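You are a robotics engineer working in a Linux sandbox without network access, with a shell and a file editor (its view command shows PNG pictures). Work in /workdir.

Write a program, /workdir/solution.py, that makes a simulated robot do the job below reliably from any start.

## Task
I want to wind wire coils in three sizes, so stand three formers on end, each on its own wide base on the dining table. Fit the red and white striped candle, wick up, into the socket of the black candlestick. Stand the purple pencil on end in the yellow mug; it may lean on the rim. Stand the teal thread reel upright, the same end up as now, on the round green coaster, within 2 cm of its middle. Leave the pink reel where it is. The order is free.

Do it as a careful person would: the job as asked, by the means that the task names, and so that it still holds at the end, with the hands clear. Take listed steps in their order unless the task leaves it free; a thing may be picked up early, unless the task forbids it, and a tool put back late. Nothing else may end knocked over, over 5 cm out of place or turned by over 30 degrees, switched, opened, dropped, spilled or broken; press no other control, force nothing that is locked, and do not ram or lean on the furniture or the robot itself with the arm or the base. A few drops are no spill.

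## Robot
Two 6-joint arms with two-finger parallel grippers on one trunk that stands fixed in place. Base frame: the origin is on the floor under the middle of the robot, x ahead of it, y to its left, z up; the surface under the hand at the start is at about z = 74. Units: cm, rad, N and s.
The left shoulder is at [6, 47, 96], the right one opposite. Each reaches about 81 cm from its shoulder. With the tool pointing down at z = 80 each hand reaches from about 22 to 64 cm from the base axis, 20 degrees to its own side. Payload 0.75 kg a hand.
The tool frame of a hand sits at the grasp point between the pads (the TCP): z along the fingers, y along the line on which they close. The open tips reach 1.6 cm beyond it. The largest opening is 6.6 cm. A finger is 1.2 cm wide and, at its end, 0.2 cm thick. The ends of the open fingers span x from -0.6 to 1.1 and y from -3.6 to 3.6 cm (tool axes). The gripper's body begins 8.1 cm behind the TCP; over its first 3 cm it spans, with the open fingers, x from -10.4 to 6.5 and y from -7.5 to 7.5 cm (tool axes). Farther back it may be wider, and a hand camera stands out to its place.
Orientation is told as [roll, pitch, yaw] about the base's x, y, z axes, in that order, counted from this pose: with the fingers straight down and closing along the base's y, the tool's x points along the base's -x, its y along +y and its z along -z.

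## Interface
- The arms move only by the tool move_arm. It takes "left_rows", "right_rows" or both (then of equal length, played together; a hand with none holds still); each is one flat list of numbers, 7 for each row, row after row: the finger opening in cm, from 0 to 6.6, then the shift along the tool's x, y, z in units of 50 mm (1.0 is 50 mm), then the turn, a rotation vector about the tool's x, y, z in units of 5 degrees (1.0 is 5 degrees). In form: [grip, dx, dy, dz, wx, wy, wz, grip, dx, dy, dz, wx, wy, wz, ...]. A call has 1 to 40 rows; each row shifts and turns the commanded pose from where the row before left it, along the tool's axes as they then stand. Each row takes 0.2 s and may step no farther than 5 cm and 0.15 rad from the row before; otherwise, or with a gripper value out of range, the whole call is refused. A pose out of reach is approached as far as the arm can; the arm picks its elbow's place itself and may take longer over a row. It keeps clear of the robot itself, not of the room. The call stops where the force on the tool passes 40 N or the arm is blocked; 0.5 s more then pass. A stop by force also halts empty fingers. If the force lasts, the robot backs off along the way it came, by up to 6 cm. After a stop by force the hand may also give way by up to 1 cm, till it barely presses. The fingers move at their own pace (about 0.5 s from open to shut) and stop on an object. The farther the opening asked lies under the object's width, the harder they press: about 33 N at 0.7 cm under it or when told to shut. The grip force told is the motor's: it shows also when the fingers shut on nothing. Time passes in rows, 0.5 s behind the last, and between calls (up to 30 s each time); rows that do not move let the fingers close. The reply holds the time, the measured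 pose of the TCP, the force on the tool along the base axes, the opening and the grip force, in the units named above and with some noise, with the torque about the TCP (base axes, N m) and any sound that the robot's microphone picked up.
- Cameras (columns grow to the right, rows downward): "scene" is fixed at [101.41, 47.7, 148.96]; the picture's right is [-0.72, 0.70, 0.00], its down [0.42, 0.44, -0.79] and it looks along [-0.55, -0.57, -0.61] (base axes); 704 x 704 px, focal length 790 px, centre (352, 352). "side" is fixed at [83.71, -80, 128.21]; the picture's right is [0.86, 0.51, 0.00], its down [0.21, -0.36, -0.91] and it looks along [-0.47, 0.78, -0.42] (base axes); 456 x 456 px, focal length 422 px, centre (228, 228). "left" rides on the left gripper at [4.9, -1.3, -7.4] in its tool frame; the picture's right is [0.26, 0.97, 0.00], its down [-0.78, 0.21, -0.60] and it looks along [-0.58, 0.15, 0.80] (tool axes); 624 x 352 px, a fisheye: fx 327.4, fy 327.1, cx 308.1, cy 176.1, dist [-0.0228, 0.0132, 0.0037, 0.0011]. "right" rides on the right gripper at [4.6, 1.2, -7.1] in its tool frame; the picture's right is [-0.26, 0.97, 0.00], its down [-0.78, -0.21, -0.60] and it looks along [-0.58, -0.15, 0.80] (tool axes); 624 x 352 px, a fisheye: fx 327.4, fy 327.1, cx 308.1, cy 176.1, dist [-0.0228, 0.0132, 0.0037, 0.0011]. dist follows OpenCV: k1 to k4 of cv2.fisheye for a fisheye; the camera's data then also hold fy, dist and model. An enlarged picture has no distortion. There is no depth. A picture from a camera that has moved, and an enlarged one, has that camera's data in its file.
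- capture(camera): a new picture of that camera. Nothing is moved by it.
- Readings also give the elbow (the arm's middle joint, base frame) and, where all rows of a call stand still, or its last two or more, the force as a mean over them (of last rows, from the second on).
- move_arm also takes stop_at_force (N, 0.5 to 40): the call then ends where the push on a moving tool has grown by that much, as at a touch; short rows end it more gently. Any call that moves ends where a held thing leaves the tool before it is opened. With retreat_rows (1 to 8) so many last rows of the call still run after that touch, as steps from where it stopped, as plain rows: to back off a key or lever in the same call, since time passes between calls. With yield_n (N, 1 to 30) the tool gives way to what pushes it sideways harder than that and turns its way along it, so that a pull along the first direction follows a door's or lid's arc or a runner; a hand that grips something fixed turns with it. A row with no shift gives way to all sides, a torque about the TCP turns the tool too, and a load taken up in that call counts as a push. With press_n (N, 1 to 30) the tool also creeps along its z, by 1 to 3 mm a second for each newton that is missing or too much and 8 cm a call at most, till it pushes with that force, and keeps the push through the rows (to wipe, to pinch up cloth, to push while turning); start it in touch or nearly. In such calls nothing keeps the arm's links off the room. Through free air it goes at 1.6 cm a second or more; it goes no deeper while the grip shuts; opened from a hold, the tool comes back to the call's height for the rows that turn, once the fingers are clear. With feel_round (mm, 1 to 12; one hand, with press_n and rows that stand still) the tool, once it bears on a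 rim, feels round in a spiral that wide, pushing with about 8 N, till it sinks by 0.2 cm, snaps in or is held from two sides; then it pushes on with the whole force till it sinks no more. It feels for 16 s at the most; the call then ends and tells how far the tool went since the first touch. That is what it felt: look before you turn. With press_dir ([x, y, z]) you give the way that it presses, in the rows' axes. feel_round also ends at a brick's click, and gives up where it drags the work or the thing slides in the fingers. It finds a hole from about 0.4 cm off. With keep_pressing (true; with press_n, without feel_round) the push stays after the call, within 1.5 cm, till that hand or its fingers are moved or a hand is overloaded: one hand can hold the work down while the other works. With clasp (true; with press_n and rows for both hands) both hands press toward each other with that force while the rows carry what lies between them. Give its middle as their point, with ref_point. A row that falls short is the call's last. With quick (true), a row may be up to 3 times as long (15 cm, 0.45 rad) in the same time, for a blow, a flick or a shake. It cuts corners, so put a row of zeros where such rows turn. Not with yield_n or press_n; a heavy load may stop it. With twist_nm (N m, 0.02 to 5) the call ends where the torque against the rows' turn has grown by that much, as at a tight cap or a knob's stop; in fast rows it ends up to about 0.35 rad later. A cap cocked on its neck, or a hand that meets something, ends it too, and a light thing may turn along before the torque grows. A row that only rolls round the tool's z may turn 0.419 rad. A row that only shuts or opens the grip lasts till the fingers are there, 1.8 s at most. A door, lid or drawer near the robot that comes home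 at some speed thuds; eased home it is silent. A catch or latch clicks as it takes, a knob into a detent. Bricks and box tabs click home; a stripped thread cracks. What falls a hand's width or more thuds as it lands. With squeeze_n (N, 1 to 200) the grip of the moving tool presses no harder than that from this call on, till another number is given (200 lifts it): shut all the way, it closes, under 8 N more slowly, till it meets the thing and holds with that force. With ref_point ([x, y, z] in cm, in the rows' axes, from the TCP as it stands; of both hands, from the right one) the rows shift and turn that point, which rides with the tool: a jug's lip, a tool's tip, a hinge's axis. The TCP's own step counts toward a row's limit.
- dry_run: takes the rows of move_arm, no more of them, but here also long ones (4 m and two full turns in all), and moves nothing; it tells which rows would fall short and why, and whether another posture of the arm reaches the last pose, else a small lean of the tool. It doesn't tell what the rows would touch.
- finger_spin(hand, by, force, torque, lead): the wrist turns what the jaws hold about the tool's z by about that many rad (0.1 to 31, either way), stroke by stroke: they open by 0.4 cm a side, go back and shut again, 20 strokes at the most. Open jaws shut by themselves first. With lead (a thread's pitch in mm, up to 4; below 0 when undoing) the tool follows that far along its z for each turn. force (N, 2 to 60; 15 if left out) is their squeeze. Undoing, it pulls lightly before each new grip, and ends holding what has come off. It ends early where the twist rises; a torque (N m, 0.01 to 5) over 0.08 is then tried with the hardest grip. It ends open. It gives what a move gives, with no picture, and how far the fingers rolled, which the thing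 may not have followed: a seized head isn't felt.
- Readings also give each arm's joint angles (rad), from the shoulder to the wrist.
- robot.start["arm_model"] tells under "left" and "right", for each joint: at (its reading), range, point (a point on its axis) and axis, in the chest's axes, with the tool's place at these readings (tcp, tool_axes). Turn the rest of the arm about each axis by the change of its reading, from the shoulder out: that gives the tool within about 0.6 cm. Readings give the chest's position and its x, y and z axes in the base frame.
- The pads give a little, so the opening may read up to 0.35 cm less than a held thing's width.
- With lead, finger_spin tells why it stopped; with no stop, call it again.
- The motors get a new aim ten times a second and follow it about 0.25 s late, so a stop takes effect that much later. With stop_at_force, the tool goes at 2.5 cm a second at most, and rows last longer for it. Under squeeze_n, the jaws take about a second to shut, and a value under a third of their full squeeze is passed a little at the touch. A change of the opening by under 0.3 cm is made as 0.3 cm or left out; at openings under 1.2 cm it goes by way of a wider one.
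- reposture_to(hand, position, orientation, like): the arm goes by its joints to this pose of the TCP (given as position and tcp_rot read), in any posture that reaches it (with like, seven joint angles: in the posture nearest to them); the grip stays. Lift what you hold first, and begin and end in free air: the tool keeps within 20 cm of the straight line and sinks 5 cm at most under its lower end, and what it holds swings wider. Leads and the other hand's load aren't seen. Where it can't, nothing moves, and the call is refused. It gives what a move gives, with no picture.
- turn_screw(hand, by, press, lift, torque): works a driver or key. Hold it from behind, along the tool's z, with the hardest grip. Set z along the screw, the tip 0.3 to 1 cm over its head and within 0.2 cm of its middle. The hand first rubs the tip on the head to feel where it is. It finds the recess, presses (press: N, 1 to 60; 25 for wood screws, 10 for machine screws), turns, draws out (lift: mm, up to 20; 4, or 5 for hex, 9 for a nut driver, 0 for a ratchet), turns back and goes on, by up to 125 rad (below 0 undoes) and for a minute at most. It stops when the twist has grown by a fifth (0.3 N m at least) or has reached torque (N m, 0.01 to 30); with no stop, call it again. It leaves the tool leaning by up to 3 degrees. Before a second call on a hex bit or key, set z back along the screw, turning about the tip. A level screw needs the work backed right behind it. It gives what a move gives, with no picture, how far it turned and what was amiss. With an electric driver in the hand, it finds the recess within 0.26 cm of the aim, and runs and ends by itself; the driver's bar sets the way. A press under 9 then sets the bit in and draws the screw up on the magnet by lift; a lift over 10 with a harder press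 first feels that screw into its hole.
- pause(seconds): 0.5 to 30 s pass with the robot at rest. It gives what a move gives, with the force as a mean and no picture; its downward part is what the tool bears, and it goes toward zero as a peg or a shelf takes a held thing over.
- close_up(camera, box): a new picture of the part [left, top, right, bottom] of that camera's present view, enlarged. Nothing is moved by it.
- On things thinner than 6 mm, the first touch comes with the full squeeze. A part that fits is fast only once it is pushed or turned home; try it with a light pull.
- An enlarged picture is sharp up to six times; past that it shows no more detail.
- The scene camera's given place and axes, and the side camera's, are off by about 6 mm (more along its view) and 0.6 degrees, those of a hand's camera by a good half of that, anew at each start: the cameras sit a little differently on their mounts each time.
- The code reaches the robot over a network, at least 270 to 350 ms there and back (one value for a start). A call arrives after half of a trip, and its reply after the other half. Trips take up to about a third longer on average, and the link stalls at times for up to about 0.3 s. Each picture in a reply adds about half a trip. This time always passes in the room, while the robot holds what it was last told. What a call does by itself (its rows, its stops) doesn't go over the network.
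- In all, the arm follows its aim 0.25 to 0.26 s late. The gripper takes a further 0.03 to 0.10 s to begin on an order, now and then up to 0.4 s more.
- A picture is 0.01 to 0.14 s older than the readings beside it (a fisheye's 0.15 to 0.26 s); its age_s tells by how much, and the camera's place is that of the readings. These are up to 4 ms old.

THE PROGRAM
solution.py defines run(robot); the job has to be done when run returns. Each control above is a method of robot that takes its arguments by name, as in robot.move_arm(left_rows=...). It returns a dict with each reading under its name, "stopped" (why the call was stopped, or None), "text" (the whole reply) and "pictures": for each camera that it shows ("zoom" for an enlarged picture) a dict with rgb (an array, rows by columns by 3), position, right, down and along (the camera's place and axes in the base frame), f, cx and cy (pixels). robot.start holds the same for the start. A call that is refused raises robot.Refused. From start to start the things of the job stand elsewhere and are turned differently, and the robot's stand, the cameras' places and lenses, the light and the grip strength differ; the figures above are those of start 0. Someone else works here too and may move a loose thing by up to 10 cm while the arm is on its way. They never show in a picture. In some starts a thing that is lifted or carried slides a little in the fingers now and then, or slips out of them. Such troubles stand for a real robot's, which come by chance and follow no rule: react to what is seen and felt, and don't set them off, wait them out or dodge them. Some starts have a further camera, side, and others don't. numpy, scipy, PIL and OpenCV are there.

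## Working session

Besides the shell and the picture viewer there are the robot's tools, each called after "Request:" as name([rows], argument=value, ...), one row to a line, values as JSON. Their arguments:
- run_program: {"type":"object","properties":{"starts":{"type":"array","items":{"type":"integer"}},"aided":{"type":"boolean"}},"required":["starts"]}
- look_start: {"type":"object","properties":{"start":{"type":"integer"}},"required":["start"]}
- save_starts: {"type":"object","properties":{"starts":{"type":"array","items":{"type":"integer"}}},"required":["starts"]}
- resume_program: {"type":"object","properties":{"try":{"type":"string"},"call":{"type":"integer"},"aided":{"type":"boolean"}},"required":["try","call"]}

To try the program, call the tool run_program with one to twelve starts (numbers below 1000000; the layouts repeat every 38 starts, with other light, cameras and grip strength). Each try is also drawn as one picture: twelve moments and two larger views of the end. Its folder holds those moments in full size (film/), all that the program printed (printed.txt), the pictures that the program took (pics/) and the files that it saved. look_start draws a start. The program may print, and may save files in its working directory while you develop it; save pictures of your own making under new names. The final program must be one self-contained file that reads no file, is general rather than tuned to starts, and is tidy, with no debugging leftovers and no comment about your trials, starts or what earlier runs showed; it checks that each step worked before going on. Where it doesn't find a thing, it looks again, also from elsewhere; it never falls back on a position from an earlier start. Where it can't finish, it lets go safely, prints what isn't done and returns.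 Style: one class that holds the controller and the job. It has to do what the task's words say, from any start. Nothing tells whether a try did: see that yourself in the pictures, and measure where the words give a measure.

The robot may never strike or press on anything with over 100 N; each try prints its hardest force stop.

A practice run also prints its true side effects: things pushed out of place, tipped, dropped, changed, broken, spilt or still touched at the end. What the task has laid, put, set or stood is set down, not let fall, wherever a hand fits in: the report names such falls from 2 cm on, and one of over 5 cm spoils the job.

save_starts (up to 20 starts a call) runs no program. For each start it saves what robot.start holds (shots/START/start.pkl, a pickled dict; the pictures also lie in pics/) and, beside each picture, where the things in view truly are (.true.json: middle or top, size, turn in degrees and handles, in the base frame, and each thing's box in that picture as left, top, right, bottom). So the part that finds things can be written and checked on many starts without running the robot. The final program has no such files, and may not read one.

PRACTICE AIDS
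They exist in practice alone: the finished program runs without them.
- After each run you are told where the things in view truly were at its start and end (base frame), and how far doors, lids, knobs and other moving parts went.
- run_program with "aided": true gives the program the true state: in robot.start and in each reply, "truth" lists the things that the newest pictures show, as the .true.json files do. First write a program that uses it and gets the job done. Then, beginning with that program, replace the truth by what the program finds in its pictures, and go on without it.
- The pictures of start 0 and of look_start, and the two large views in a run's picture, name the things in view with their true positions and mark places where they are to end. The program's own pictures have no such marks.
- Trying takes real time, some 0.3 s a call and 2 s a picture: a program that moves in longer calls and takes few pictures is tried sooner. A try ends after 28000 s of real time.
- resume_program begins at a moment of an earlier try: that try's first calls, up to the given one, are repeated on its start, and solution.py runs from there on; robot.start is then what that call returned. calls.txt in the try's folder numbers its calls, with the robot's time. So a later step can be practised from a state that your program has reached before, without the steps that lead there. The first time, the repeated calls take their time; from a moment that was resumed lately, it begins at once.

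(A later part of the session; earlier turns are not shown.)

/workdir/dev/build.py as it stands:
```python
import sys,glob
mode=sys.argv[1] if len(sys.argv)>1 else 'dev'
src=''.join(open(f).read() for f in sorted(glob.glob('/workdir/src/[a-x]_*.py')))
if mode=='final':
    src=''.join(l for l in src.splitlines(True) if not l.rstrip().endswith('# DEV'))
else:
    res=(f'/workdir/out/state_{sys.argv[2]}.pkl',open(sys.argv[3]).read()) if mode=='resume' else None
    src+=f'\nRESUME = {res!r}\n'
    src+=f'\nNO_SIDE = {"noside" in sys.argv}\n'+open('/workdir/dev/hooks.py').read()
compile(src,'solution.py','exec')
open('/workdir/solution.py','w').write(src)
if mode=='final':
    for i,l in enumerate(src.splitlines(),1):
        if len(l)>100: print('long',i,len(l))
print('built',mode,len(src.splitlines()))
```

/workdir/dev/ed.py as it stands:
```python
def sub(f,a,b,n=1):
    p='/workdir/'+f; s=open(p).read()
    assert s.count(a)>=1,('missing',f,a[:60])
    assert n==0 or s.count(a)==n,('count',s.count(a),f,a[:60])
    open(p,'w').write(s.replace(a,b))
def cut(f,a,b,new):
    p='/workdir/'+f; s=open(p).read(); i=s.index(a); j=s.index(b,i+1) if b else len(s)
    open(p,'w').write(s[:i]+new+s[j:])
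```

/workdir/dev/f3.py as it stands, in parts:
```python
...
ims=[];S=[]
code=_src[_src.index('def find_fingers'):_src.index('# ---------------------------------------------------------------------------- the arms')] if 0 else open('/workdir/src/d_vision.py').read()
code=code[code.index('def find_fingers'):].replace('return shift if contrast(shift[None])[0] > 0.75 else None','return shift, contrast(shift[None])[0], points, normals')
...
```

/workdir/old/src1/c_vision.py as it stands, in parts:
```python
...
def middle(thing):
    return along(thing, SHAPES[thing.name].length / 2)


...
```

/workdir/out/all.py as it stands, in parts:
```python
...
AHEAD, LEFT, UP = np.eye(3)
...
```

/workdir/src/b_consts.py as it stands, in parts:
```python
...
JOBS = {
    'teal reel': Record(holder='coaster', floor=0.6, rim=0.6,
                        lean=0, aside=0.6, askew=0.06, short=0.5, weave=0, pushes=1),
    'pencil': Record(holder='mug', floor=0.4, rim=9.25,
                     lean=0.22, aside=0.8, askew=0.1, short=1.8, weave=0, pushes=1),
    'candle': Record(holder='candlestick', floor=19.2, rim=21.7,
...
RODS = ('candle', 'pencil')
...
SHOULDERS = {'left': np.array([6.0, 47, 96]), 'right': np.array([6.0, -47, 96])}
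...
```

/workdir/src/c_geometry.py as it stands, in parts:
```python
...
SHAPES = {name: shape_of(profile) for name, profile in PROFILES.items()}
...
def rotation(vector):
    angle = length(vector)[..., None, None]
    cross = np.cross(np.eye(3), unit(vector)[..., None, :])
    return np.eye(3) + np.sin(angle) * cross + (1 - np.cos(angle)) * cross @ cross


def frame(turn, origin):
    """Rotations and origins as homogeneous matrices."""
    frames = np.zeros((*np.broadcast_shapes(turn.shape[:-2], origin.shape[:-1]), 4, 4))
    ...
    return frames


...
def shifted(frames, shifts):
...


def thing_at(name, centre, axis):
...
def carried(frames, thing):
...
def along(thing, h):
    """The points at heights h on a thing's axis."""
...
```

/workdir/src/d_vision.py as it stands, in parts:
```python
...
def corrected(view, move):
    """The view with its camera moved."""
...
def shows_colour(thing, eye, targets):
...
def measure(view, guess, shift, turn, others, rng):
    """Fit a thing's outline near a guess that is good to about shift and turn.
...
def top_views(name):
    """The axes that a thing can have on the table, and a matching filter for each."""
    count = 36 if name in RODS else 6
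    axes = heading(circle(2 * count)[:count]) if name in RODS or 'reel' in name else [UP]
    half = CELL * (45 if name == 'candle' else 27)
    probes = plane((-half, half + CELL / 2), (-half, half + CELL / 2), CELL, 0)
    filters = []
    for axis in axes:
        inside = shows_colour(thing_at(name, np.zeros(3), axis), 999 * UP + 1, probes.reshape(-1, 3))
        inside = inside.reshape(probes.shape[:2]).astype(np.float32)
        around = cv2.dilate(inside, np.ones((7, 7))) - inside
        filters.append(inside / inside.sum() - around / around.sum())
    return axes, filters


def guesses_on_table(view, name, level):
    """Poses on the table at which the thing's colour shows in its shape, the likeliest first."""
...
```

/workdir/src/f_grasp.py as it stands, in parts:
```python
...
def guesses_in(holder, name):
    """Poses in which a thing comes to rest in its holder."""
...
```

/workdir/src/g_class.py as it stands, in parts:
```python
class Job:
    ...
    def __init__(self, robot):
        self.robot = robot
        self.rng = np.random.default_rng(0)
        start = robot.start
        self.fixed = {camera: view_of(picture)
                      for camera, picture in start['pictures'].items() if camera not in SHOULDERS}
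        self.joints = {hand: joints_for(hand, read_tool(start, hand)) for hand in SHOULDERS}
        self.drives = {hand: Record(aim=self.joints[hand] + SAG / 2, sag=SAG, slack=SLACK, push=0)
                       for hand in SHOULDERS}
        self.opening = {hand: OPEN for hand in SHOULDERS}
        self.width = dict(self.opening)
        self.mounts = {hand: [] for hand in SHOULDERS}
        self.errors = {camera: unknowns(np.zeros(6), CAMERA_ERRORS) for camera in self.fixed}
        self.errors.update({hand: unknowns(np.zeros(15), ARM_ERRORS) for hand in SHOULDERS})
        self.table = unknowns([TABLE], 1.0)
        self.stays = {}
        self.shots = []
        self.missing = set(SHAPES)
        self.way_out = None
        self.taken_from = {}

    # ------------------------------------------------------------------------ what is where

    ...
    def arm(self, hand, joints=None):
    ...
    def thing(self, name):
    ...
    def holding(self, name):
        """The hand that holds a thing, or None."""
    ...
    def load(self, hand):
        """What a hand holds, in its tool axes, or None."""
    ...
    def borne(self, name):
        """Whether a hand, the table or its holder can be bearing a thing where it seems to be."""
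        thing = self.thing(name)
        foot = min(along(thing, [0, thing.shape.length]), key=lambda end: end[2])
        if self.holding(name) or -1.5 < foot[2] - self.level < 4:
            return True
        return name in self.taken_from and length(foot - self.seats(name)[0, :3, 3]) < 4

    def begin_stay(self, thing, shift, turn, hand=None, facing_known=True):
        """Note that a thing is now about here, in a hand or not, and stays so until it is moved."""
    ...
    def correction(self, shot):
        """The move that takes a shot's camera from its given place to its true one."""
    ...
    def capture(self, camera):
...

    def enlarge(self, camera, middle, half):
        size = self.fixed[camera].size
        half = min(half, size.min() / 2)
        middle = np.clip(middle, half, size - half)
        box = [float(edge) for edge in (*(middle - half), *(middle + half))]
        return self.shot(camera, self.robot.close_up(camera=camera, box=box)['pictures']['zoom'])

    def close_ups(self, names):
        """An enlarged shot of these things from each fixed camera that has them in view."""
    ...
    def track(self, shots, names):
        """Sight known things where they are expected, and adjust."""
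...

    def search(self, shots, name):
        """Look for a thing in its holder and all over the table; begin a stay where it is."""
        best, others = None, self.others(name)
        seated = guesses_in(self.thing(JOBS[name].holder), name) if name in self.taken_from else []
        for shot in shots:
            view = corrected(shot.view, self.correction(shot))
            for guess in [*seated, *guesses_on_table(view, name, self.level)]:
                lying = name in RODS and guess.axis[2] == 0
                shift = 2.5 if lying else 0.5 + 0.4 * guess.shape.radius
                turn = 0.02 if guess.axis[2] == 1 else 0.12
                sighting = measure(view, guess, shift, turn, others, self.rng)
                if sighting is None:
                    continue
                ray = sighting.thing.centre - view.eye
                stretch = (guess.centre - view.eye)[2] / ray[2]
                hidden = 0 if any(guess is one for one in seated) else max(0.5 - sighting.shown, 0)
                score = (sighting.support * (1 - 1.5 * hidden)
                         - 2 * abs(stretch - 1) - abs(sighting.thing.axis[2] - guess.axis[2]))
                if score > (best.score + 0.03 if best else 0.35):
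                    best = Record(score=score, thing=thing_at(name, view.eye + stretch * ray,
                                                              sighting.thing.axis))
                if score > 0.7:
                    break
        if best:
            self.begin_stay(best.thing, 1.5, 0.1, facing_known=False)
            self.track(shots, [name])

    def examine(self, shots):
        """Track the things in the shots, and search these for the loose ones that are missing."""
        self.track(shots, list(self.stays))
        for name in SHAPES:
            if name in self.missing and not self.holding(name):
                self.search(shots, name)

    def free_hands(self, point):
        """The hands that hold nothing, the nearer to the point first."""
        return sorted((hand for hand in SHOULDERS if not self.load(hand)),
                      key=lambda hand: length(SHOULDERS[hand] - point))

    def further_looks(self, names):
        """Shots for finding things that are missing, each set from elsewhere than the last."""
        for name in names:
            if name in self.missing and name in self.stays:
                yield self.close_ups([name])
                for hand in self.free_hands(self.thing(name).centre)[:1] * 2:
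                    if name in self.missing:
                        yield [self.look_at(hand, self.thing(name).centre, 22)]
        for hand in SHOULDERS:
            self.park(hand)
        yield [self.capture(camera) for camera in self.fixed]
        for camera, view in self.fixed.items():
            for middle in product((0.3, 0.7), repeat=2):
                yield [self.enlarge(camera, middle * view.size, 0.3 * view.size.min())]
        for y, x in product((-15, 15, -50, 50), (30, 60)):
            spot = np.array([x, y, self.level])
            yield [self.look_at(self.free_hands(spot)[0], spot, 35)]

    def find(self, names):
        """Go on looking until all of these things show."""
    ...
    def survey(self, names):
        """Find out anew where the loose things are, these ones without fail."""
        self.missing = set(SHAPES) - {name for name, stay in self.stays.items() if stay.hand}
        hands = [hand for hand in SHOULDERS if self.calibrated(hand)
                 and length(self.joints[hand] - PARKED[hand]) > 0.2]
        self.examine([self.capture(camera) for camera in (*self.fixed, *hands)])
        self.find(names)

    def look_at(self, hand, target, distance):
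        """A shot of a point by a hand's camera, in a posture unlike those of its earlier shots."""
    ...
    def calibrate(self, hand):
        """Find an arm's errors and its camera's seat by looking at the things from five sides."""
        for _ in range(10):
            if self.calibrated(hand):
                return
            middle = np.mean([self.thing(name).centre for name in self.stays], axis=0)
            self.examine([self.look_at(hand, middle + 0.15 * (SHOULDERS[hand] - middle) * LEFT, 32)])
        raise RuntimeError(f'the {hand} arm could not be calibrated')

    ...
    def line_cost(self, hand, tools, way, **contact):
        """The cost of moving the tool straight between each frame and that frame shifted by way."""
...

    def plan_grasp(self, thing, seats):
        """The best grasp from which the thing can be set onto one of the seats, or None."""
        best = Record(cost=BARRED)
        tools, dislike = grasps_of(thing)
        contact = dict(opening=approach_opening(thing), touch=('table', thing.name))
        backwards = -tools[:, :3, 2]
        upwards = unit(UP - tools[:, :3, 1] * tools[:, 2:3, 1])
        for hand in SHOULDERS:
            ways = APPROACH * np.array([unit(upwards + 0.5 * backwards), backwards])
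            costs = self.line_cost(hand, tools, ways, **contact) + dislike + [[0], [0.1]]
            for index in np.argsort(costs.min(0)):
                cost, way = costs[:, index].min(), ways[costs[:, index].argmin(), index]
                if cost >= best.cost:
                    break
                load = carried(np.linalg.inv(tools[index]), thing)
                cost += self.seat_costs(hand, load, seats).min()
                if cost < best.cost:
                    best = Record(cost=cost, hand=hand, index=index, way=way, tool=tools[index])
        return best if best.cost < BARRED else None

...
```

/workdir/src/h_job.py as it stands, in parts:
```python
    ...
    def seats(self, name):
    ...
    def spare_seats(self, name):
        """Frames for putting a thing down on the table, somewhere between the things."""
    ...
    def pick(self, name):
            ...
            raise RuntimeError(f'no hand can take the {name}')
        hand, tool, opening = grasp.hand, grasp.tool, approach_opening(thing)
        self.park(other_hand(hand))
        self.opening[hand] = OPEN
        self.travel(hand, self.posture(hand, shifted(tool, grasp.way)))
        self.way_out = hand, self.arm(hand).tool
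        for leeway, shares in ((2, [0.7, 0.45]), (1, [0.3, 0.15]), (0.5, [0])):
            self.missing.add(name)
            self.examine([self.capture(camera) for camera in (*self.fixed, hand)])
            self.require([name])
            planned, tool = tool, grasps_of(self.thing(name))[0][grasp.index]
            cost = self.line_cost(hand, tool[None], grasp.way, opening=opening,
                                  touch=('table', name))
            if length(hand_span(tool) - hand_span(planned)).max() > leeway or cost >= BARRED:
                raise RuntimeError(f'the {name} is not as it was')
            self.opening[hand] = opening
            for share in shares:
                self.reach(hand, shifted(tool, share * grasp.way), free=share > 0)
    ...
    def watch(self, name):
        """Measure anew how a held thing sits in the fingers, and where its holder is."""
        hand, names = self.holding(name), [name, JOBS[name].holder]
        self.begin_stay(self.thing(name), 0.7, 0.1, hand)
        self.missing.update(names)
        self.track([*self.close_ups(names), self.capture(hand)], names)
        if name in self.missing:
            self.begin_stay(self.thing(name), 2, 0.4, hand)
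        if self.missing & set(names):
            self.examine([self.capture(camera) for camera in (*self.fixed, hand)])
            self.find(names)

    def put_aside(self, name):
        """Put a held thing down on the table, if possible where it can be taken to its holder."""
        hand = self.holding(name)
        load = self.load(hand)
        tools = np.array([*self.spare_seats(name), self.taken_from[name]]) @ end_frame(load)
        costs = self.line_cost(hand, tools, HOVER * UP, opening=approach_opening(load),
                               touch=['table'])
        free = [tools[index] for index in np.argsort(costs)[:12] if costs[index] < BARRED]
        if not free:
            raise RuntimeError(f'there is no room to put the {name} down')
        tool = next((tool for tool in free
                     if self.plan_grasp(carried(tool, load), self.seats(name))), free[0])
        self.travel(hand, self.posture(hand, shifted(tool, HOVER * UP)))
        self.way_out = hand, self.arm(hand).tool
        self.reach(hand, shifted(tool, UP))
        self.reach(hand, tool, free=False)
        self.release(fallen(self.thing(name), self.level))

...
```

```bash
cd /workdir; cat src/e_arm* src/f_grasp*; cat dev/hooks.py; cat dev/sm.py dev/lg.sh dev/ed.py; df -h /workdir | tail -1; ls runs | tail -30
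```

```text
# ---------------------------------------------------------------------------- the arms

def other_hand(hand):
    return 'left' if hand == 'right' else 'right'


def arm_at(hand, joints, errors=np.zeros(15)):
    """Shoulder, elbow, wrist and tool frame of an arm with these errors."""
    angles = (joints + errors[..., :6])[..., None] * JOINT_AXES
    waist, raised, bent, rolled, pitched, spun = np.moveaxis(rotation(angles), -3, 0)
    upper = waist @ raised
    lower = upper @ bent
    tool = lower @ rolled @ pitched @ spun
    shoulder = SHOULDERS[hand] + errors[..., 6:9]
    elbow = shoulder + UPPER_ARM * upper[..., 2]
    wrist = elbow + FOREARM * lower[..., 2]
    return Record(shoulder=shoulder, elbow=elbow, wrist=wrist,
                  tool=frame(tool, wrist + turned(tool, HAND * UP + errors[..., 9:12])))


def joints_for(hand, tool, errors=np.zeros(15)):
    """The joints that give these tool frames; the elbow comes out straight beyond the reach."""
    reach = placed(tool, -HAND * UP - errors[9:12]) - SHOULDERS[hand] - errors[6:9]
    cosine = (length(reach) ** 2 - UPPER_ARM ** 2 - FOREARM ** 2) / (2 * UPPER_ARM * FOREARM)
    bend = np.arccos(np.clip(cosine, -1, 1))
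    waist = np.arctan2(reach[..., 1], reach[..., 0])
    raised = (np.arctan2(length(reach[..., :2]), reach[..., 2])
              - np.arctan2(FOREARM * np.sin(bend), UPPER_ARM + FOREARM * np.cos(bend)))
    wrist = (rotation(np.multiply.outer(-raised - bend, LEFT))
             @ rotation(np.multiply.outer(-waist, UP)) @ tool[..., :3, :3])
    return np.stack([waist, raised, bend, np.arctan2(wrist[..., 1, 2], wrist[..., 0, 2]),
                     np.arccos(np.clip(wrist[..., 2, 2], -1, 1)),
                     np.arctan2(wrist[..., 2, 1], -wrist[..., 2, 0])], -1) - errors[:6]


def strain(joints):
    """How awkward postures are; very large beyond the joints' ranges."""
    margin = np.minimum(joints - LOWEST, HIGHEST - joints)
    near = np.maximum(1 - margin / [0.3, 0.1, 0.4, 0.4, 0.35, 0.3], 0)
    return ((near ** 2).sum(-1) + 0.03 * (joints[..., 3] ** 2 + joints[..., 5] ** 2)
            + BARRED * (margin.min(-1) < 0))


def row_shares(hand, postures):
    """The steps between postures, as shares of what the tool may do in one row."""
    tools = arm_at(hand, postures).tool
    turns = Rotation.from_matrix(tools[:, :3, :3])
    return np.maximum(length(np.diff(tools[:, :3, 3], axis=0)) / 5,
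                      (turns[:-1].inv() * turns[1:]).magnitude() / 0.15)


def read_tool(reply, hand):
    """A hand's tool frame as the robot reads it."""
    turn = Rotation.from_euler('xyz', reply[f'{hand}_tcp_rot']).as_matrix() @ FINGERS_DOWN
    return frame(turn, np.array(reply[f'{hand}_position']))


def hand_span(tool):
    """Points around the fingertips, for comparing tool frames in both place and turn."""
    return placed(tool, 3 * np.eye(3))


def hand_balls(opening):
    """Balls that cover the gripper's body and then its fingers, in tool axes."""
    finger = FINGER_BALLS + [0, opening / 2, 0, 0]
    return np.vstack([BODY_BALLS, finger, finger * [1, -1, 1, 1]])


def approach_opening(thing):
    return 2 * thing.shape.radius + (1.5 if thing.name in RODS else 2.0)


def grasps_of(thing):
    """Ways to pinch a thing: the tool frames, and how much each is to be avoided."""
    shape, upright = thing.shape, thing.axis[2] > 0.7
    bearing = np.arctan2(thing.axis[1], thing.axis[0])
    heights = {'candle': [17.5], 'pencil': [3.2, 12.5]}.get(thing.name, [2.7 if upright else 2.3])
    yaw, roll, pitch, h = np.array(list(product(
        circle(24) if upright else [bearing, bearing + np.pi],
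        [0] if upright else np.linspace(-0.3, 0.3, 7), np.linspace(-1, 1, 11), heights))).T
    slope = 0 if upright else -np.arcsin(thing.axis[2]) * np.cos(yaw - bearing)
    level = rotation(np.outer(roll, AHEAD)) @ rotation(np.outer(pitch, LEFT)) @ FINGERS_DOWN
    turns = rotation(np.outer(yaw, UP)) @ rotation(np.outer(slope, LEFT)) @ level
    # The fingers go as deep as the lowest corner of their tips allows over the table.
    lowest = TIP * level[:, 2, 2] - np.abs(level[:, 2, :2]) @ [0.5, approach_opening(thing) / 2]
    room = (h if upright else shape.radius) - min(0.25 * shape.radius, 0.2)
    depth = np.maximum((lowest + room) / level[:, 2, 2], 0.4)
    tools = frame(turns, along(thing, h) - depth[:, None] * turns[:, :, 2])
    flank_in_view = length(np.cross(unit(placed(tools, HAND_EYE) - thing.centre), thing.axis))
    return tools, (0.6 * pitch ** 2 + 12 * roll ** 2 + 3 * np.maximum(depth - 0.9, 0) ** 2
                   + 0.5 * crowding(flank_in_view, 0.4) + BARRED * (depth > TIP))


def end_frame(held):
    """The tool frame as seen from the lower end of a held thing, whose axis is then z."""
    ends = along(held, [0, held.shape.length])
    if held.name == 'pencil':
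        ends = ends[np.argsort(-length(ends))]
    up = unit(ends[1] - ends[0])
    across = unit(LEFT - up[1] * up)
    turn = np.array([np.cross(across, up), across, up])
    return frame(turn, -turn @ ends[0])


def seats_in(holder, job):
    """Frames for the lower end of a thing that is set into its holder, from all sides."""
    turns = (rotation(np.outer(circle(36), UP))[:, None]
             @ rotation(np.outer(np.unique([-job.lean, job.lean]), LEFT))).reshape(-1, 3, 3)
    aside = (job.rim - job.floor) / 2 * turns[:, :, 2] * [1, 1, 0]
    return frame(turns, along(holder, job.floor) - aside)


def guesses_in(holder, name):
    """Poses in which a thing comes to rest in its holder."""
    floor = along(holder, JOBS[name].floor)
    if name != 'pencil':
        return [thing_on(name, floor, UP)]
    leaning = [thing_on(name, floor - 2.5 * way, UP + 0.62 * way) for way in heading(circle(12))]
    return leaning + [thing_on(name, along(one, one.shape.length), -one.axis) for one in leaning]


def bulk_of(thing):
    """Cylinders (both ends, radius) that cover a thing; a mug's handle may be on any side."""
    parts = {'candlestick': [(0, 1.6, 4.5), (0, 22.2, 1.8)], 'mug': [(0, 9.3, 4.1), (2, 8, 7)]}
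    return [(*along(thing, [low, high]), radius) for low, high, radius
            in parts.get(thing.name, [(0, thing.shape.length, thing.shape.radius)])]


def crowding(gap, wanted):
    return 3 * np.maximum(1 - gap / wanted, 0) ** 2


def damped(misfit):
    """Weigh a misfit down by how large its first row is, so that a false one does no harm."""
    return misfit / np.sqrt(1 + misfit[0] @ misfit[0] / 12)


def unknowns(expected, spread):
    """Values for the adjustment to find."""
    return Record(x=np.array(expected, float), expected=np.array(expected, float), spread=spread)




# ================================================================ development hooks
import pickle as _pk, time as _tm, traceback as _tb
np.set_printoptions(precision=2, suppress=True, linewidth=220)
_T0 = _tm.time()
import builtins as _bi, io as _io
_LOG = _io.StringIO()
_ECHO = [False]


def print(*a, **k):
    _bi.print(*a, file=_LOG)
    if _ECHO[0] or str(a[0]).startswith(('Trouble', 'Not in', 'All three', 'calls', '>')):
        _bi.print(' '.join(map(str, a))[:220 if _ECHO[0] else 170])


class Recorder:
    def __init__(s, robot):
        s._r, s.Refused, s.log, s.n, s.t = robot, robot.Refused, [], 0, 0.0
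        s.start = dict(robot.start)
        s.start['pictures'] = {k: v for k, v in robot.start['pictures'].items() if not (NO_SIDE and k == 'side')}
        s.truth = s.start.get('truth')
        s.log.append(('start', {}, s._thin(s.start)))

    def _thin(s, r):
        r = dict(r)
        r['pictures'] = {k: {a: b for a, b in v.items() if a != 'rgb'} for k, v in r.get('pictures', {}).items()}
        return r

    def __getattr__(s, name):
        def call(**k):
            s.n += 1
            try:
                r = getattr(s._r, name)(**k)
            except s.Refused as e:
                s.log.append((name, k, e))
                raise
            s.log.append((name, k, s._thin(r)))
            s.t = r.get('time', s.t)
            s.truth = r.get('truth') or s.truth
            s.last = r
            for key in r:
                if 'sound' in key.lower() or 'heard' in key.lower():
                    print('   SOUND', key, r[key])
            return r
        return call


_depth = [0]


def _say(job, *a):
    print(f'[{job.robot.n:3d} {job.robot.t:5.0f}s]' + ' ' * _depth[0], *a, flush=True)


def _wrap(name, before=None, after=None):
    f = getattr(Job, name, None)
    if f is None:
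        return

    def g(self, *a, **k):
        if before:
            before(self, *a, **k)
        _depth[0] += 1
        try:
            r = f(self, *a, **k)
        finally:
            _depth[0] -= 1
        if after:
            try:
                after(self, r, *a, **k)
            except Exception:
                _tb.print_exc()
        return r
    setattr(Job, name, g)


for _n in ('step', 'pick', 'place', 'release', 'put_aside', 'survey', 'lower'):
    _wrap(_n, lambda self, *a, _n=_n, **k: _say(self, _n.upper(), *[x for x in a if isinstance(x, str)]))


def _tracked(self, r, shots, names, *a, **k):
    for sh in shots:
        _say(self, 'saw', sh.camera, ' '.join(f'{s.stay.name[:2]}{s.stay.name[-1]}:{s.support:.2f}/{s.shown:.1f}/m{s.misfit:.1f}' for s in sh.sightings if s.stay.name in names))


def _state(self, r, *a, **k):
    for n, st in self.stays.items():
        t = self.thing(n)
        _say(self, f'  {n:12s} mid {along(t, t.shape.length / 2)} axis {t.axis.round(3).tolist()} hand {st.hand} facing {st.facing:.1f}' + (' MISSING' if n in self.missing else ''))
    _say(self, '  level', self.level.round(2))


def _errors(self, r, *a, **k):
    for n, e in self.errors.items():
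        _say(self, '  err', n, np.where(np.asarray(e.spread) < 0.1, np.degrees(e.x), e.x))
    _say(self, '  mounts', {h: (np.median(m, 0), np.ptp(m, axis=0)) for h, m in self.mounts.items() if m})


def _reached(self, r, hand, tool, *a, **k):
    now = self.arm(hand).tool
    _say(self, 'reach', hand, tool[:3, 3], 'err', (now - tool)[:3, 3], 'deg', Rotation.from_matrix(now[:3, :3] @ tool[:3, :3].T).as_rotvec(degrees=True), 'F', self.robot.last.get(hand + '_ft_force'), 'w', self.width[hand])


def _watched(self, r, name, *a, **k):
    t, h, job = self.thing(name), self.thing(JOBS[name].holder), JOBS[name]
    ends = along(t, [0, t.shape.length])
    _say(self, 'watched: end-floor', ends[ends[:, 2].argmin()] - along(h, job.floor), 'axis', t.axis.round(3).tolist(), 'load', self.stays[name].x.round(3).tolist())


MOVES = []
_wrap('follow', lambda self, hand, path, *a, **k: MOVES.append(dict(n=self.robot.n, hand=hand, path=path, a=a, k=k, load=getattr(self.load(hand), 'name', None))),
      lambda self, r, hand, *a, **k: MOVES[-1].update(q=self.joints[hand], **{n: np.array(v) for n, v in vars(self.drives[hand]).items()}))
_wrap('track', None, _tracked)
_wrap('search', lambda self, shots, name, *a, **k: _say(self, 'search', name))
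_wrap('survey', None, _state)
_wrap('reach', None, _reached)
_wrap('watch', None, _watched)
_wrap('grip', None, lambda self, r, hand, o, *a, **k: _say(self, 'grip', hand, o, '->', self.width[hand]))
_wrap('travel', None, lambda self, r, hand, goal, *a, **k: _say(self, 'travel', hand, goal, 'err mrad', ((self.joints[hand] - goal) * 1000).round(0), 'tcp', self.arm(hand).tool[:3, 3]))
_wrap('begin_stay', lambda self, t, shift, turn, hand=None, **k: _say(self, 'stay', t.name, t.centre, t.axis, shift, hand) if not hand else None)


def run(robot):
    global JOB
    rec = Recorder(robot)
    _ECHO[0] = type(robot).__name__ == 'Fake'
    try:
        if RESUME:
            JOB = Job.__new__(Job)
            JOB.__dict__.update(_pk.load(open(RESUME[0], 'rb')), robot=rec)
            globals()['self'] = JOB
            exec(RESUME[1], globals())
        else:
            JOB = Job(rec)
            JOB.run()
        _errors(JOB, None)
    except Exception:
        _tb.print_exc(file=__import__('sys').stdout)
    finally:
        print('calls', rec.n, 'robot time', rec.t, 'real', round(_tm.time() - _T0), 'cpu', round(_tm.process_time()), 'MB', __import__('resource').getrusage(0).ru_maxrss // 1024)
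        if type(robot).__name__ != 'Fake':
            open('log.txt', 'w').write(_LOG.getvalue())
            _pk.dump(MOVES, open('moves.pkl', 'wb'))
            _pk.dump([(a, b, c if isinstance(c, dict) else str(c)) for a, b, c in rec.log], open('log.pkl', 'wb'))
import sys,glob,pickle,re,numpy as np
for d in sorted(sum((glob.glob(f'/workdir/runs/{a}*') for a in sys.argv[1:]),[]),key=lambda d:(d.split('/')[-1][:3],int(d.split('start')[-1]))):
    try: T=open(d+'/log.txt').read(); L=pickle.load(open(d+'/log.pkl','rb')); M=pickle.load(open(d+'/moves.pkl','rb'))
    except Exception: continue
    weaves=sum(1 for m in M if m['a'] and m['a'][0]==0.03)
    w={}; cur=None
    for l in T.splitlines():
        m=re.search(r'LOWER (\w+)',l)
        if m: cur=m[1]
        if 'watched' in l: w[cur]=w.get(cur,0)+1
    # true in-hand slides / holder moves
    first={}; move={}; tilt={}
    for l in L:
        if isinstance(l[2],dict):
            for t in l[2].get('truth') or []:
                if t['name'] in('coaster','left candlestick socket','mug'):
                    k=t['name']+('c' if 'centre' in t else 't'); p=np.array(t.get('centre',t.get('top'))); first.setdefault(k,p); move[t['name'][:4]]=max(move.get(t['name'][:4],0),round(float(np.linalg.norm(p-first[k])),1))
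    print(d.split('/')[-1],'weaves',weaves,'watches',list(w.values()),'searches',len(re.findall(r'search (?!pink)',T))-6,'looks',sum(l[0] in('capture','close_up') for l in L),'moved',move,'sounds',re.findall('SOUND.*',T)[:3])
#!/bin/bash
# lg.sh RUN FROM_PATTERN NLINES
f=/workdir/runs/$1/log.txt; [ -f $f ] || f=/workdir/runs/$1/printed.txt
grep -v -E " err (scene|side|left|right)| mid \[|level|mounts" $f | sed -E 's/np.float64\(//g; s/(\.[0-9]{3})[0-9]+\)?/\1/g; s/namespace//; s/  +/ /g' | awk -v p="$2" '$0~p{f=1} f' | head -${3:-60} | cut -c1-190
def sub(f,a,b,n=1):
    p='/workdir/'+f; s=open(p).read()
    assert s.count(a)>=1,('missing',f,a[:60])
    assert n==0 or s.count(a)==n,('count',s.count(a),f,a[:60])
    open(p,'w').write(s.replace(a,b))
def cut(f,a,b,new):
    p='/workdir/'+f; s=open(p).read(); i=s.index(a); j=s.index(b,i+1) if b else len(s)
    open(p,'w').write(s[:i]+new+s[j:])
/dev/vda        252G  3.4G   78G   5% /
008_start3
008_start4
008_start5
008_start6
009_start11
010_start11
011_start11
011_start13
011_start14
011_start15
011_start16
011_start17
011_start18
011_start19
011_start20
011_start21
011_start3
011_start5
012_start20
012_start22
012_start24
012_start25
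012_start26
012_start27
012_start28
012_start29
012_start30
012_start31
012_start32
012_start51
```

```bash
cd /workdir/dev; ./lg.sh 012_start26 "PICK pencil" 90
```

```text
[ 57 160s] PICK pencil
[ 57 160s] travel left [-0.8 -0.25 1.6 0. 1.6 0. ] err mrad [ 2. -25. -1. -1. 3. 4.] tcp [ 23.28 28.91 113.26]
[ 58 166s] travel right [0.67 0.53 1.76 0.16 1.03 0.44] err mrad [ 1. -19. 11. -3. -16. -4.] tcp [ 31.68 -23.45 83.52]
[ 60 166s] saw scene cak:0.90/1.0/m0.2 mug:0.97/1.0/m0.3 cor:1.00/1.0/m0.5 cae:0.87/1.0/m0.6 tel:0.42/1.0/m1.7 pil:0.76/1.0/m0.3
[ 60 166s] saw right cor:0.82/0.3/m1.4 pel:1.00/0.5/m0.5 tel:0.76/0.5/m2.6
[ 61 170s] reach right [ 31.41 -23.53 80.73] err [-0.26 -0.06 0.06] deg [ 0.23 -0.13 0.37] F [-0.5, 0.3, 5.0] w 2.28
[ 62 172s] reach right [ 31.28 -23.55 78.74] err [0.09 0.04 0.16] deg [ 0.49 -0.44 0.27] F [2.5, 1.9, 5.5] w 2.28
[ 64 172s] saw scene cak:0.90/1.0/m0.2 mug:0.97/1.0/m0.5 cor:1.00/1.0/m0.4 cae:0.87/1.0/m0.6 tel:0.41/1.0/m1.1 pil:0.76/1.0/m0.1
[ 64 172s] saw right pel:1.00/0.5/m0.6
[ 65 176s] reach right [ 31.2 -23.56 77.54] err [ 0.08 0.01 -0.05] deg [ 0.2 -0.06 0.03] F [-0.9, -1.2, 6.0] w 2.28
[ 66 178s] reach right [ 31.13 -23.58 76.35] err [-0.04 -0.12 -0.05] deg [-0.11 0.09 0.09] F [4.0, 2.4, 5.3] w 2.28
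[ 68 178s] saw scene cak:0.91/1.0/m0.2 mug:0.97/1.0/m0.4 cor:1.00/1.0/m0.5 cae:0.87/1.0/m0.5 tel:0.44/1.0/m1.0 pil:0.75/1.0/m0.3
[ 68 178s] saw right pel:1.00/0.5/m0.9
[ 69 181s] reach right [ 31.05 -23.59 75.15] err [-0.09 -0.07 0.07] deg [-0.09 0.24 0.13] F [-0.9, -0.9, 8.1] w 2.28
[ 70 183s] grip right 0 -> 0.59
[ 71 185s] reach right [ 31.05 -23.59 76.35] err [0.15 0.03 0.32] deg [ 0.38 -0.47 0.07] F [5.0, 6.1, -10.7] w 0.59
[ 72 187s] reach right [ 32.55 -23.59 76.35] err [-0.2 -0.16 -0.12] deg [-0.34 0.12 0.09] F [-10.9, -6.4, 3.4] w 0.59
[ 73 190s] reach right [ 32.99 -23.52 83.13] err [0.07 0.01 0.09] deg [ 0.04 -0.51 -0.36] F [3.5, 3.8, -6.5] w 0.59
[ 73 190s] PLACE pencil
[ 73 190s] travel left [-0.8 -0.25 1.6 0. 1.6 0. ] err mrad [ 2. -26. -0. -1. 2. 4.] tcp [ 23.27 28.91 113.27]
[ 74 198s] travel right [ 0.69 0.82 0.99 -1.12 1.47 1.77] err mrad [ 0. 2. 7. 7. -5. 7.] tcp [ 57.33 -27.56 100.46]
[ 74 198s] LOWER pencil
[ 76 198s] saw scene mug:0.97/1.0/m2.0
[ 76 198s] saw right pel:0.69/0.3/m2.0
[ 76 198s] watched: end-floor [ 1.16 0.39 12.43] axis [-0.003, 0.125, -0.992] load [4.818, 0.391, 3.242, 0.931, 0.076, 0.32]
[ 77 202s] reach right [ 57.51 -27.83 99.83] err [-0.12 0.09 -0.37] deg [0.08 0.48 0.14] F [-14.7, -12.3, -2.0] w 0.59
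 offset (aside=0.261, height=11.486, askew=0.008)
[ 78 204s] reach right [ 57.51 -27.83 98.53] err [ 0.09 -0.04 0.13] deg [ 0.44 0.18 -0.17] F [2.7, 2.8, 5.7] w 0.59
 offset (aside=0.091, height=10.693, askew=0.008)
[ 80 204s] saw scene mug:0.97/1.0/m1.7
[ 80 204s] saw right pel:0.80/0.4/m1.8
[ 80 204s] watched: end-floor [ 0.42 -0.77 10.92] axis [-0.077, 0.061, -0.995] load [4.079, 0.274, 3.657, 0.886, 0.053, 0.442]
[ 81 208s] reach right [ 57.47 -27.82 99.5 ] err [-0.06 0.11 -0.17] deg [ 0.04 -0.1 -0.08] F [8.4, 6.8, -4.3] w 0.59
 offset (aside=0.122, height=11.683, askew=0.002)
[ 82 210s] reach right [ 57.47 -27.82 98.2 ] err [-0.02 -0. -0.29] deg [ 0.06 0.3 -0.3 ] F [-4.2, -2.4, 2.9] w 0.59
 offset (aside=0.087, height=10.264, askew=0.004)
[ 84 210s] saw scene mug:0.98/1.0/m1.5
[ 84 210s] saw right pel:0.95/0.4/m2.2
[ 84 210s] watched: end-floor [ 0.3 -0.94 9.99] axis [-0.067, 0.045, -0.997] load [3.7, 0.127, 4.268, 0.811, 0.031, 0.567]
[ 85 214s] reach right [ 57.57 -27.87 99.68] err [0.06 0.03 0.02] deg [-0.06 0.07 0.06] F [-1.6, -1.2, -6.5] w 0.59
 offset (aside=0.047, height=11.874, askew=0.001)
[ 86 216s] reach right [ 57.57 -27.87 98.38] err [-0.1 -0.13 -0.12] deg [-0.3 -0.07 -0.35] F [5.4, 3.1, 5.5] w 0.59
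 offset (aside=0.209, height=10.425, askew=0.004)
[ 88 216s] saw scene pel:0.91/1.0/m1.6 mug:0.91/1.0/m1.2
[ 88 216s] saw right pel:0.93/0.4/m1.2
[ 88 216s] watched: end-floor [ 1.27 -2.61 10.07] axis [-0.011, -0.044, -0.999] load [2.621, -0.069, 5.501, 0.64, -0.003, 0.73]
[ 89 221s] reach right [ 57.46 -27.73 100.12] err [0.03 0.1 0.04] deg [-0.16 0.22 0.09] F [-12.8, -6.3, -2.8] w 0.59
 offset (aside=0.067, height=11.894, askew=0.004)
[ 90 223s] reach right [ 57.46 -27.73 98.82] err [ 0. -0.01 0.1 ] deg [ 0.14 -0.22 -0.26] F [24.1, 14.4, 4.2] w 0.59
 offset (aside=0.071, height=10.644, askew=0.005)
[ 92 223s] saw scene pel:0.84/1.0/m0.4 mug:0.97/1.0/m1.2
[ 92 223s] saw right pel:0.93/0.5/m1.3
[ 92 223s] watched: end-floor [-0.57 0.78 10.72] axis [-0.136, 0.169, -0.976] load [2.596, -0.057, 5.418, 0.658, -0.004, 0.753]
[ 93 226s] reach right [ 57.46 -27.75 97.84] err [ 0.07 -0.1 0.06] deg [0.1 0.01 0.02] F [4.8, 3.7, 6.6] w 0.59
 offset (aside=0.096, height=9.707, askew=0.001)
[ 94 228s] reach right [ 57.46 -27.75 95.32] err [-0.03 0.1 0.19] deg [ 0.14 0.08 -0.12] F [2.3, 2.8, 6.4] w 0.59
 offset (aside=0.145, height=7.326, askew=0.002)
[ 95 231s] reach right [ 57.46 -27.75 88.04] err [ 0.03 -0.07 0.22] deg [-0.11 -0.51 0.01] F [4.9, 3.7, 7.2] w 0.59
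 offset (aside=0.182, height=0.062, askew=0.009)
[ 97 231s] saw scene pel:0.73/1.0/m12.3 mug:0.55/1.0/m0.6
[ 97 231s] saw right pel:0.93/0.5/m1.5 mug:0.99/0.5/m2.8
[ 97 231s] watched: end-floor [-0.37 0.36 -0.08] axis [-0.128, 0.148, -0.981] load [2.568, -0.107, 5.614, 0.646, -0.013, 0.763]
[ 97 231s] RELEASE
[ 98 235s] reach right [ 57.51 -27.82 88.27] err [ 0. -0.01 -0.01] deg [0. 0. 0.] F [1.0, 0.7, 3.3] w 0.59
[ 98 235s] stay pencil [ 58.05 -29.04 81.08] [-0.26 0.46 -0.85] 1 None
[ 99 236s] grip right 3.949 -> 3.99
[100 239s] reach right [ 55.6 -25.63 94.51] err [-0.08 -0.06 -0.05] deg [ 0.01 -0.01 -0.24] F [-0.6, -1.3, -8.3] w 3.99
[100 239s] SURVEY
[102 239s] saw scene cak:0.90/1.0/m0.4 mug:0.87/1.0/m0.6 cor:1.00/1.0/m0.5 cae:0.87/1.0/m0.4 pel:0.96/1.0/m2.4 tel:0.45/1.0/m1.0 pil:0.76/1.0/m0.3
[102 239s] saw right pel:0.58/0.7/m1.1
[102 239s] STEP candle
[102 239s] PICK candle
[103 247s] travel right [ 0.8 -0.25 1.6 0. 1.6 0. ] err mrad [ -4. -27. 9. -3. -7. -2.] tcp [ 24.01 -29.6 112.91]
[104 251s] travel left [-0.63 0.63 1.58 -0.18 0.84 1.05] err mrad [ 4. 6. -6. -10. 7. 10.] tcp [40.67 19.07 83.21]
[106 251s] saw scene cak:0.88/1.0/m0.6 mug:0.96/1.0/m0.7 cor:1.00/1.0/m0.5 cae:0.67/1.0/m0.5 pel:0.96/1.0/m0.6 tel:0.45/1.0/m0.9 pil:0.62/1.0/m0.3
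[106 251s] saw left cak:0.98/0.3/m1.2 cor:0.94/0.6/m1.1 cae:0.85/0.6/m0.9 tel:0.78/1.0/m0.7 pil:0.91/1.0/m1.9
[107 256s] reach left [40.64 18.91 80.9 ] err [ 0. -0.08 0.11] deg [-0.2 0.34 0.01] F [3.5, -3.3, 5.2] w 3.7
[108 258s] reach left [40.64 18.78 78.91] err [-0.08 -0.01 -0.02] deg [-0.12 0.13 -0.09] F [3.1, -2.1, 6.2] w 3.7
[110 258s] saw scene cak:0.86/1.0/m0.4 mug:0.96/1.0/m0.8 cor:1.00/1.0/m0.5 cae:0.66/1.0/m0.6 pel:0.97/1.0/m0.3 tel:0.41/1.0/m0.8 pil:0.35/1.0/m0.3
[110 258s] saw left cak:0.99/0.2/m0.8 cor:0.83/0.3/m0.9 cae:0.83/0.7/m1.1 pil:0.97/0.8/m1.6
[111 262s] reach left [40.64 18.7 77.71] err [-0.04 -0.05 0.07] deg [-0.04 0.22 -0.07] F [-11.8, 8.9, 4.9] w 3.7
[112 264s] reach left [40.63 18.62 76.51] err [ 0.01 -0.08 -0.06] deg [-0.03 -0.2 0.23] F [4.3, -3.1, 5.4] w 3.7
[114 264s] stay pink reel [28.79 15.65 75.26] [-0.01 -0. 1. ] 3 None
[114 264s] saw scene cak:0.85/1.0/m0.4 mug:0.96/1.0/m0.8 cor:1.00/1.0/m0.5 cae:0.66/1.0/m0.5 pel:0.97/1.0/m0.3 tel:0.44/1.0/m0.0 pil:0.59/1.0/m7.0
[114 264s] saw left cak:0.99/0.2/m0.8 cor:0.83/0.3/m0.9 cae:0.82/0.7/m1.6 pil:0.84/0.4/m4.2
[115 268s] reach left [40.63 18.55 75.32] err [ 0.05 0.13 -0.07] deg [-0.02 -0.05 -0.21] F [-10.2, 6.7, 6.3] w 3.7
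[116 270s] grip left 0 -> 2.01
[117 272s] reach left [40.63 18.55 76.52] err [0.2 0.06 0.06] deg [-0.28 -0.37 -0.19] F [-0.3, 0.7, -10.4] w 2.01
[118 275s] reach left [40.64 19. 83.3 ] err [-0.16 0.2 -0.12] deg [0.02 0.02 0.01] F [-2.5, 0.3, -11.9] w 2.01
[118 275s] PLACE candle
```

```bash
cd /workdir/dev; cat replay.py; cat state.py; cat show.py; cat tr.py
```

```text
# replay a recorded try: its own solution.py (default) or the present src, up to a call number
import sys,glob,pickle,json,numpy as np,os
from PIL import Image
class End(BaseException): pass
class Fake:
    replay=True
    class Refused(Exception): pass
    def __init__(s,run,stop=None):
        s.dir=f'/workdir/runs/{run}'; s.L=pickle.load(open(s.dir+'/log.pkl','rb')); s.i=0; s.stop=stop
        s.files=iter(sorted((f for f in glob.glob(s.dir+'/pics/*.png') if '/000_' not in f),key=lambda f:int(os.path.basename(f).split('_')[0]))); s.start=s.get(0)
    def get(s,i):
        r=s.L[i][2]
        if isinstance(r,str): raise s.Refused(r)
        r=dict(r); r['pictures']={k:dict(v,rgb=np.array(Image.open(next(s.files) if i else f'{s.dir}/pics/000_{k}.png'))) for k,v in r['pictures'].items()}
        return r
    def __getattr__(s,name):
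        def call(**k):
            s.i+=1
            if s.i>=len(s.L) or (s.stop and s.i>s.stop): raise End()
            if s.L[s.i][0]!=name or s.L[s.i][1].get('camera')!=k.get('camera'): print('DIVERGED at',s.i,name,k.get('camera'),s.L[s.i][0]); raise End()
            return s.get(s.i)
        return call
def replay(run,stop=None,current=False,quiet=True,patch=None):
    import io,contextlib
    if current:
        src=''.join(open(f).read() for f in sorted(glob.glob('/workdir/src/[a-x]_*.py')))+'\nNO_SIDE=False\nRESUME=None\n'+open('/workdir/dev/hooks.py').read()
    else: src=open(f'/workdir/runs/{run}/solution.py').read()
    fn=f'/workdir/out/rep_{os.getpid()}.py'; open(fn,'w').write(src)
    G={}; exec(compile(src,fn,'exec'),G)
    G['ALL']=[]; f=G['Job'].shot
    def shot(self,*a,**k):
        r=f(self,*a,**k); r.n=self.robot.n; G['ALL'].append(r); return r
    G['Job'].shot=shot
    if patch: patch(G)
    G['FAKE']=Fake(run,stop)
    with contextlib.redirect_stdout(io.StringIO()) if quiet else contextlib.nullcontext():
        try: G['run'](G['FAKE'])
        except End: pass
    os.remove(fn)
    return G
if __name__=='__main__':
    replay(sys.argv[1],int(sys.argv[2]) if len(sys.argv)>2 and sys.argv[2].isdigit() else None,'cur' in sys.argv,False)
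# state.py RUN CALL : pickle the Job's state right after that call (must be a move or the last picture of a watch)
import sys,pickle,resource
from replay import *
run,call=sys.argv[1],int(sys.argv[2])
G=replay(run,call)
J=G['JOB']; d={k:v for k,v in vars(J).items() if k!='robot'}
for s in d['shots']: s.view=None
print('replayed to',G['FAKE'].i,'shots',len(d['shots']),'maxrss MB',resource.getrusage(0).ru_maxrss/1024)
pickle.dump(d,open(f'/workdir/out/state_{run}_{call}.pkl','wb'))
# show.py RUN n1 n2 ... : pictures of these calls (raw)
import sys,glob,os,pickle,cv2,numpy as np
def files(run):
    d=f'/workdir/runs/{run}'; L=pickle.load(open(d+'/log.pkl','rb'))
    F=iter(sorted((f for f in glob.glob(d+'/pics/*.png') if '/000_' not in f),key=lambda f:int(os.path.basename(f).split('_')[0])))
    return {i:next(F) for i,l in enumerate(L) if i and isinstance(l[2],dict) and l[2]['pictures']}
def tile(im,w,h):
    k=min(w/im.shape[1],h/im.shape[0]); im=cv2.resize(im,None,fx=k,fy=k,interpolation=cv2.INTER_AREA)[:h,:w]; o=np.zeros((h,w,3),'u1'); o[:im.shape[0],:im.shape[1]]=im; return o
def grid(ims,path='/workdir/out/a.png'):
    wide=all(i.shape[1]>i.shape[0] for i in ims); w,h=(520,294) if wide else (520,520)
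    ims=[tile(i,w,h) for i in ims]; n=min(3,len(ims)); ims+=[ims[0]*0]*(-len(ims)%n)
    cv2.imwrite(path,np.vstack([np.hstack(ims[i:i+n]) for i in range(0,len(ims),n)]))
if __name__=='__main__':
    ims=[]
    for a in sys.argv[1:]:
        if 'start' in a: F=files(a)
        else: ims.append(cv2.putText(cv2.imread(F[int(a)]),a,(5,25),0,.8,(0,0,255),2))
    grid(ims)
import sys,pickle
L=pickle.load(open(f'/workdir/runs/{sys.argv[1]}/log.pkl','rb'))
a,b=int(sys.argv[2]),int(sys.argv[3]); pats=sys.argv[4:]
last={}
for i,l in enumerate(L):
    if a<=i<=b and isinstance(l[2],dict) and l[2].get('truth'):
        for t in l[2]['truth']:
            s=str({k:v for k,v in t.items() if k not in('box','boxes','in','size','camera')})
            if any(p in t['name'] for p in pats) and last.get(t['name'])!=s:
                last[t['name']]=s; print(i,l[0],s[:260])
```

```bash
cd /workdir/dev; cat > /tmp/e1.py <<'EOF'
from ed import *
sub('src/f_grasp.py','''def bulk_of(thing):''','''def guesses_swung(tool, held):
    """Poses into which a held thing may have swung between the pads, the nearest first."""
    turns = rotation(np.outer(sorted(np.linspace(-1.4, 1.4, 15), key=abs), LEFT))
    return [carried(tool @ frame(turn, UP - turn @ UP), held) for turn in turns]


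def bulk_of(thing):''')
cut('src/g_class.py','    def search(self, shots, name):','    def free_hands','''    def search(self, shots, name):
        """Look for a thing in its hand, or in its holder and on the table; begin a stay there."""
        best, others, hand, likely = None, self.others(name), self.holding(name), []
        if hand:
            likely = guesses_swung(self.arm(hand).tool, self.load(hand))
        elif name in self.taken_from:
            likely = guesses_in(self.thing(JOBS[name].holder), name)
        for shot in shots:
            if shot.camera == hand and (best or name in RODS):
                continue
            view = corrected(shot.view, self.correction(shot))
            for guess in likely if hand else [*likely, *guesses_on_table(view, name, self.level)]:
                lying = name in RODS and guess.axis[2] == 0
                shift = 2.5 if lying else 1.5 if hand else 0.5 + 0.4 * guess.shape.radius
                turn = 0.02 if guess.axis[2] == 1 else 0.12
                sighting = measure(view, guess, shift, turn, others, self.rng)
                if sighting is None:
                    continue
                ray = sighting.thing.centre - view.eye
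                stretch = (guess.centre - view.eye)[2] / ray[2]
                hidden = 0 if any(guess is one for one in likely) else max(0.5 - sighting.shown, 0)
                score = (sighting.support * (1 - 1.5 * hidden)
                         - 2 * abs(stretch - 1) - abs(sighting.thing.axis[2] - guess.axis[2]))
                if score > (best.score + 0.03 if best else 0.35):
                    best = Record(score=score, centre=view.eye + stretch * ray,
                                  axis=sighting.thing.axis)
                if score > 0.7:
                    break
        if best is None:
            return
        if name in self.stays and not hand and abs(best.axis[2]) < 0.5:
            # What has toppled points away from where its foot was.
            best.axis *= np.sign(best.axis @ (best.centre - along(self.thing(name), 0)))
        self.begin_stay(thing_at(name, best.centre, best.axis), 1.5, 0.1, hand, bool(hand))
        self.track(shots, [name])

    def examine(self, shots):
        """Track the things in the shots, and search these for the ones that are missing."""
        self.track(shots, list(self.stays))
        for name in SHAPES:
            if name in self.missing:
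                self.search(shots, name)

''')
sub('src/g_class.py','''    def enlarge(self''','''    def overview(self, *hands):
        return [self.capture(camera) for camera in (*self.fixed, *hands)]

    def enlarge(self''')
sub('src/g_class.py','yield [self.capture(camera) for camera in self.fixed]','yield self.overview()')
sub('src/g_class.py','self.examine([self.capture(camera) for camera in (*self.fixed, *hands)])','self.examine(self.overview(*hands))')
sub('src/g_class.py','''            self.examine([self.look_at(hand, middle + 0.15 * (SHOULDERS[hand] - middle) * LEFT, 32)])
''','''            middle[1] += 0.15 * (SHOULDERS[hand] - middle)[1]
            self.examine([self.look_at(hand, middle, 32)])
''')
sub('src/g_class.py','''            costs = self.line_cost(hand, tools, ways, **contact) + dislike + [[0], [0.1]]
''','''            out_of_view = np.maximum(-(ways * tools[:, :3, 0]).sum(-1) - 1, 0)
            costs = (self.line_cost(hand, tools, ways, **contact) + dislike + [[0], [0.1]]
                     + 0.3 * out_of_view + whim * self.rng.random(ways.shape[:2]))
''')
sub('src/g_class.py','''    def plan_grasp(self, thing, seats):
        """The best grasp from which the thing can be set onto one of the seats, or None."""
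''','''    def plan_grasp(self, thing, seats, whim=0):
        """The best grasp from which the thing can be set onto one of the seats, or None.

        Whim makes the choice partly a matter of chance, so that a second try differs.
        """
''')
sub('src/h_job.py','''        thing = self.thing(name)
        self.taken_from[name] = shifted(np.eye(4), thing.centre)
        grasp = (self.plan_grasp(thing, self.seats(name))
                 or self.plan_grasp(thing, self.spare_seats(name)))
''','''        thing, whim = self.thing(name), 1.5 * max(self.tries[name] - 1, 0)
        self.tries[name] += 1
        self.taken_from[name] = shifted(np.eye(4), thing.centre)
        grasp = (self.plan_grasp(thing, self.seats(name), whim)
                 or self.plan_grasp(thing, self.spare_seats(name), whim))
''')
sub('src/g_class.py','''        self.taken_from = {}
''','''        self.taken_from = {}
        self.tries = dict.fromkeys(JOBS, 0)
''')
sub('src/h_job.py','''            self.examine([self.capture(camera) for camera in (*self.fixed, hand)])
            self.require''','''            self.examine(self.overview(hand))
            self.require''')
cut('src/h_job.py','        self.track([*self.close_ups(names)','    def put_aside','''        shots = self.close_ups(names)
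        self.track([*shots, self.capture(hand)], names)
        # A hand's own camera cannot tell how far a rod has swung between the pads.
        if name in RODS and all(one.stay.name != name for shot in shots for one in shot.sightings):
            self.search(self.overview(hand), name)
        if self.missing & set(names):
            self.examine(self.overview(hand))
            self.find(names)

''')
sub('src/d_vision.py','''        inside = shows_colour(thing_at(name, np.zeros(3), axis), 999 * UP + 1, probes.reshape(-1, 3))
''','''        thing = thing_at(name, np.zeros(3), axis)
        inside = shows_colour(thing, 999 * UP + 1, probes.reshape(-1, 3))
''')
EOF
cp /tmp/e1.py e1.py; python e1.py; rm e1.py; python build.py final; python build.py dev
grep -c "" /dev/null; for f in ../runs/01[12]*/log.txt; do awk -v f=$f '/LOWER/{cur=$NF} /saw (scene|side)/{buf=buf $0} /watched/{ if(cur=="pencil"&&buf!~/pel/ || cur=="candle"&&buf!~/cae/) print f,cur,$1,$2; buf=""} /reach|travel/{buf=""}' $f; done
```

```text
built final 1436
built dev 1589
0
../runs/012_start24/log.txt pencil [ 89
../runs/012_start26/log.txt pencil [ 76
../runs/012_start26/log.txt pencil [ 80
../runs/012_start26/log.txt pencil [ 84
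../runs/012_start27/log.txt pencil [ 96
../runs/012_start27/log.txt pencil [100 256s]
../runs/012_start27/log.txt pencil [110 278s]
```

```bash
cd /workdir/dev; python build.py dev noside
```

```text
built dev 1589
```

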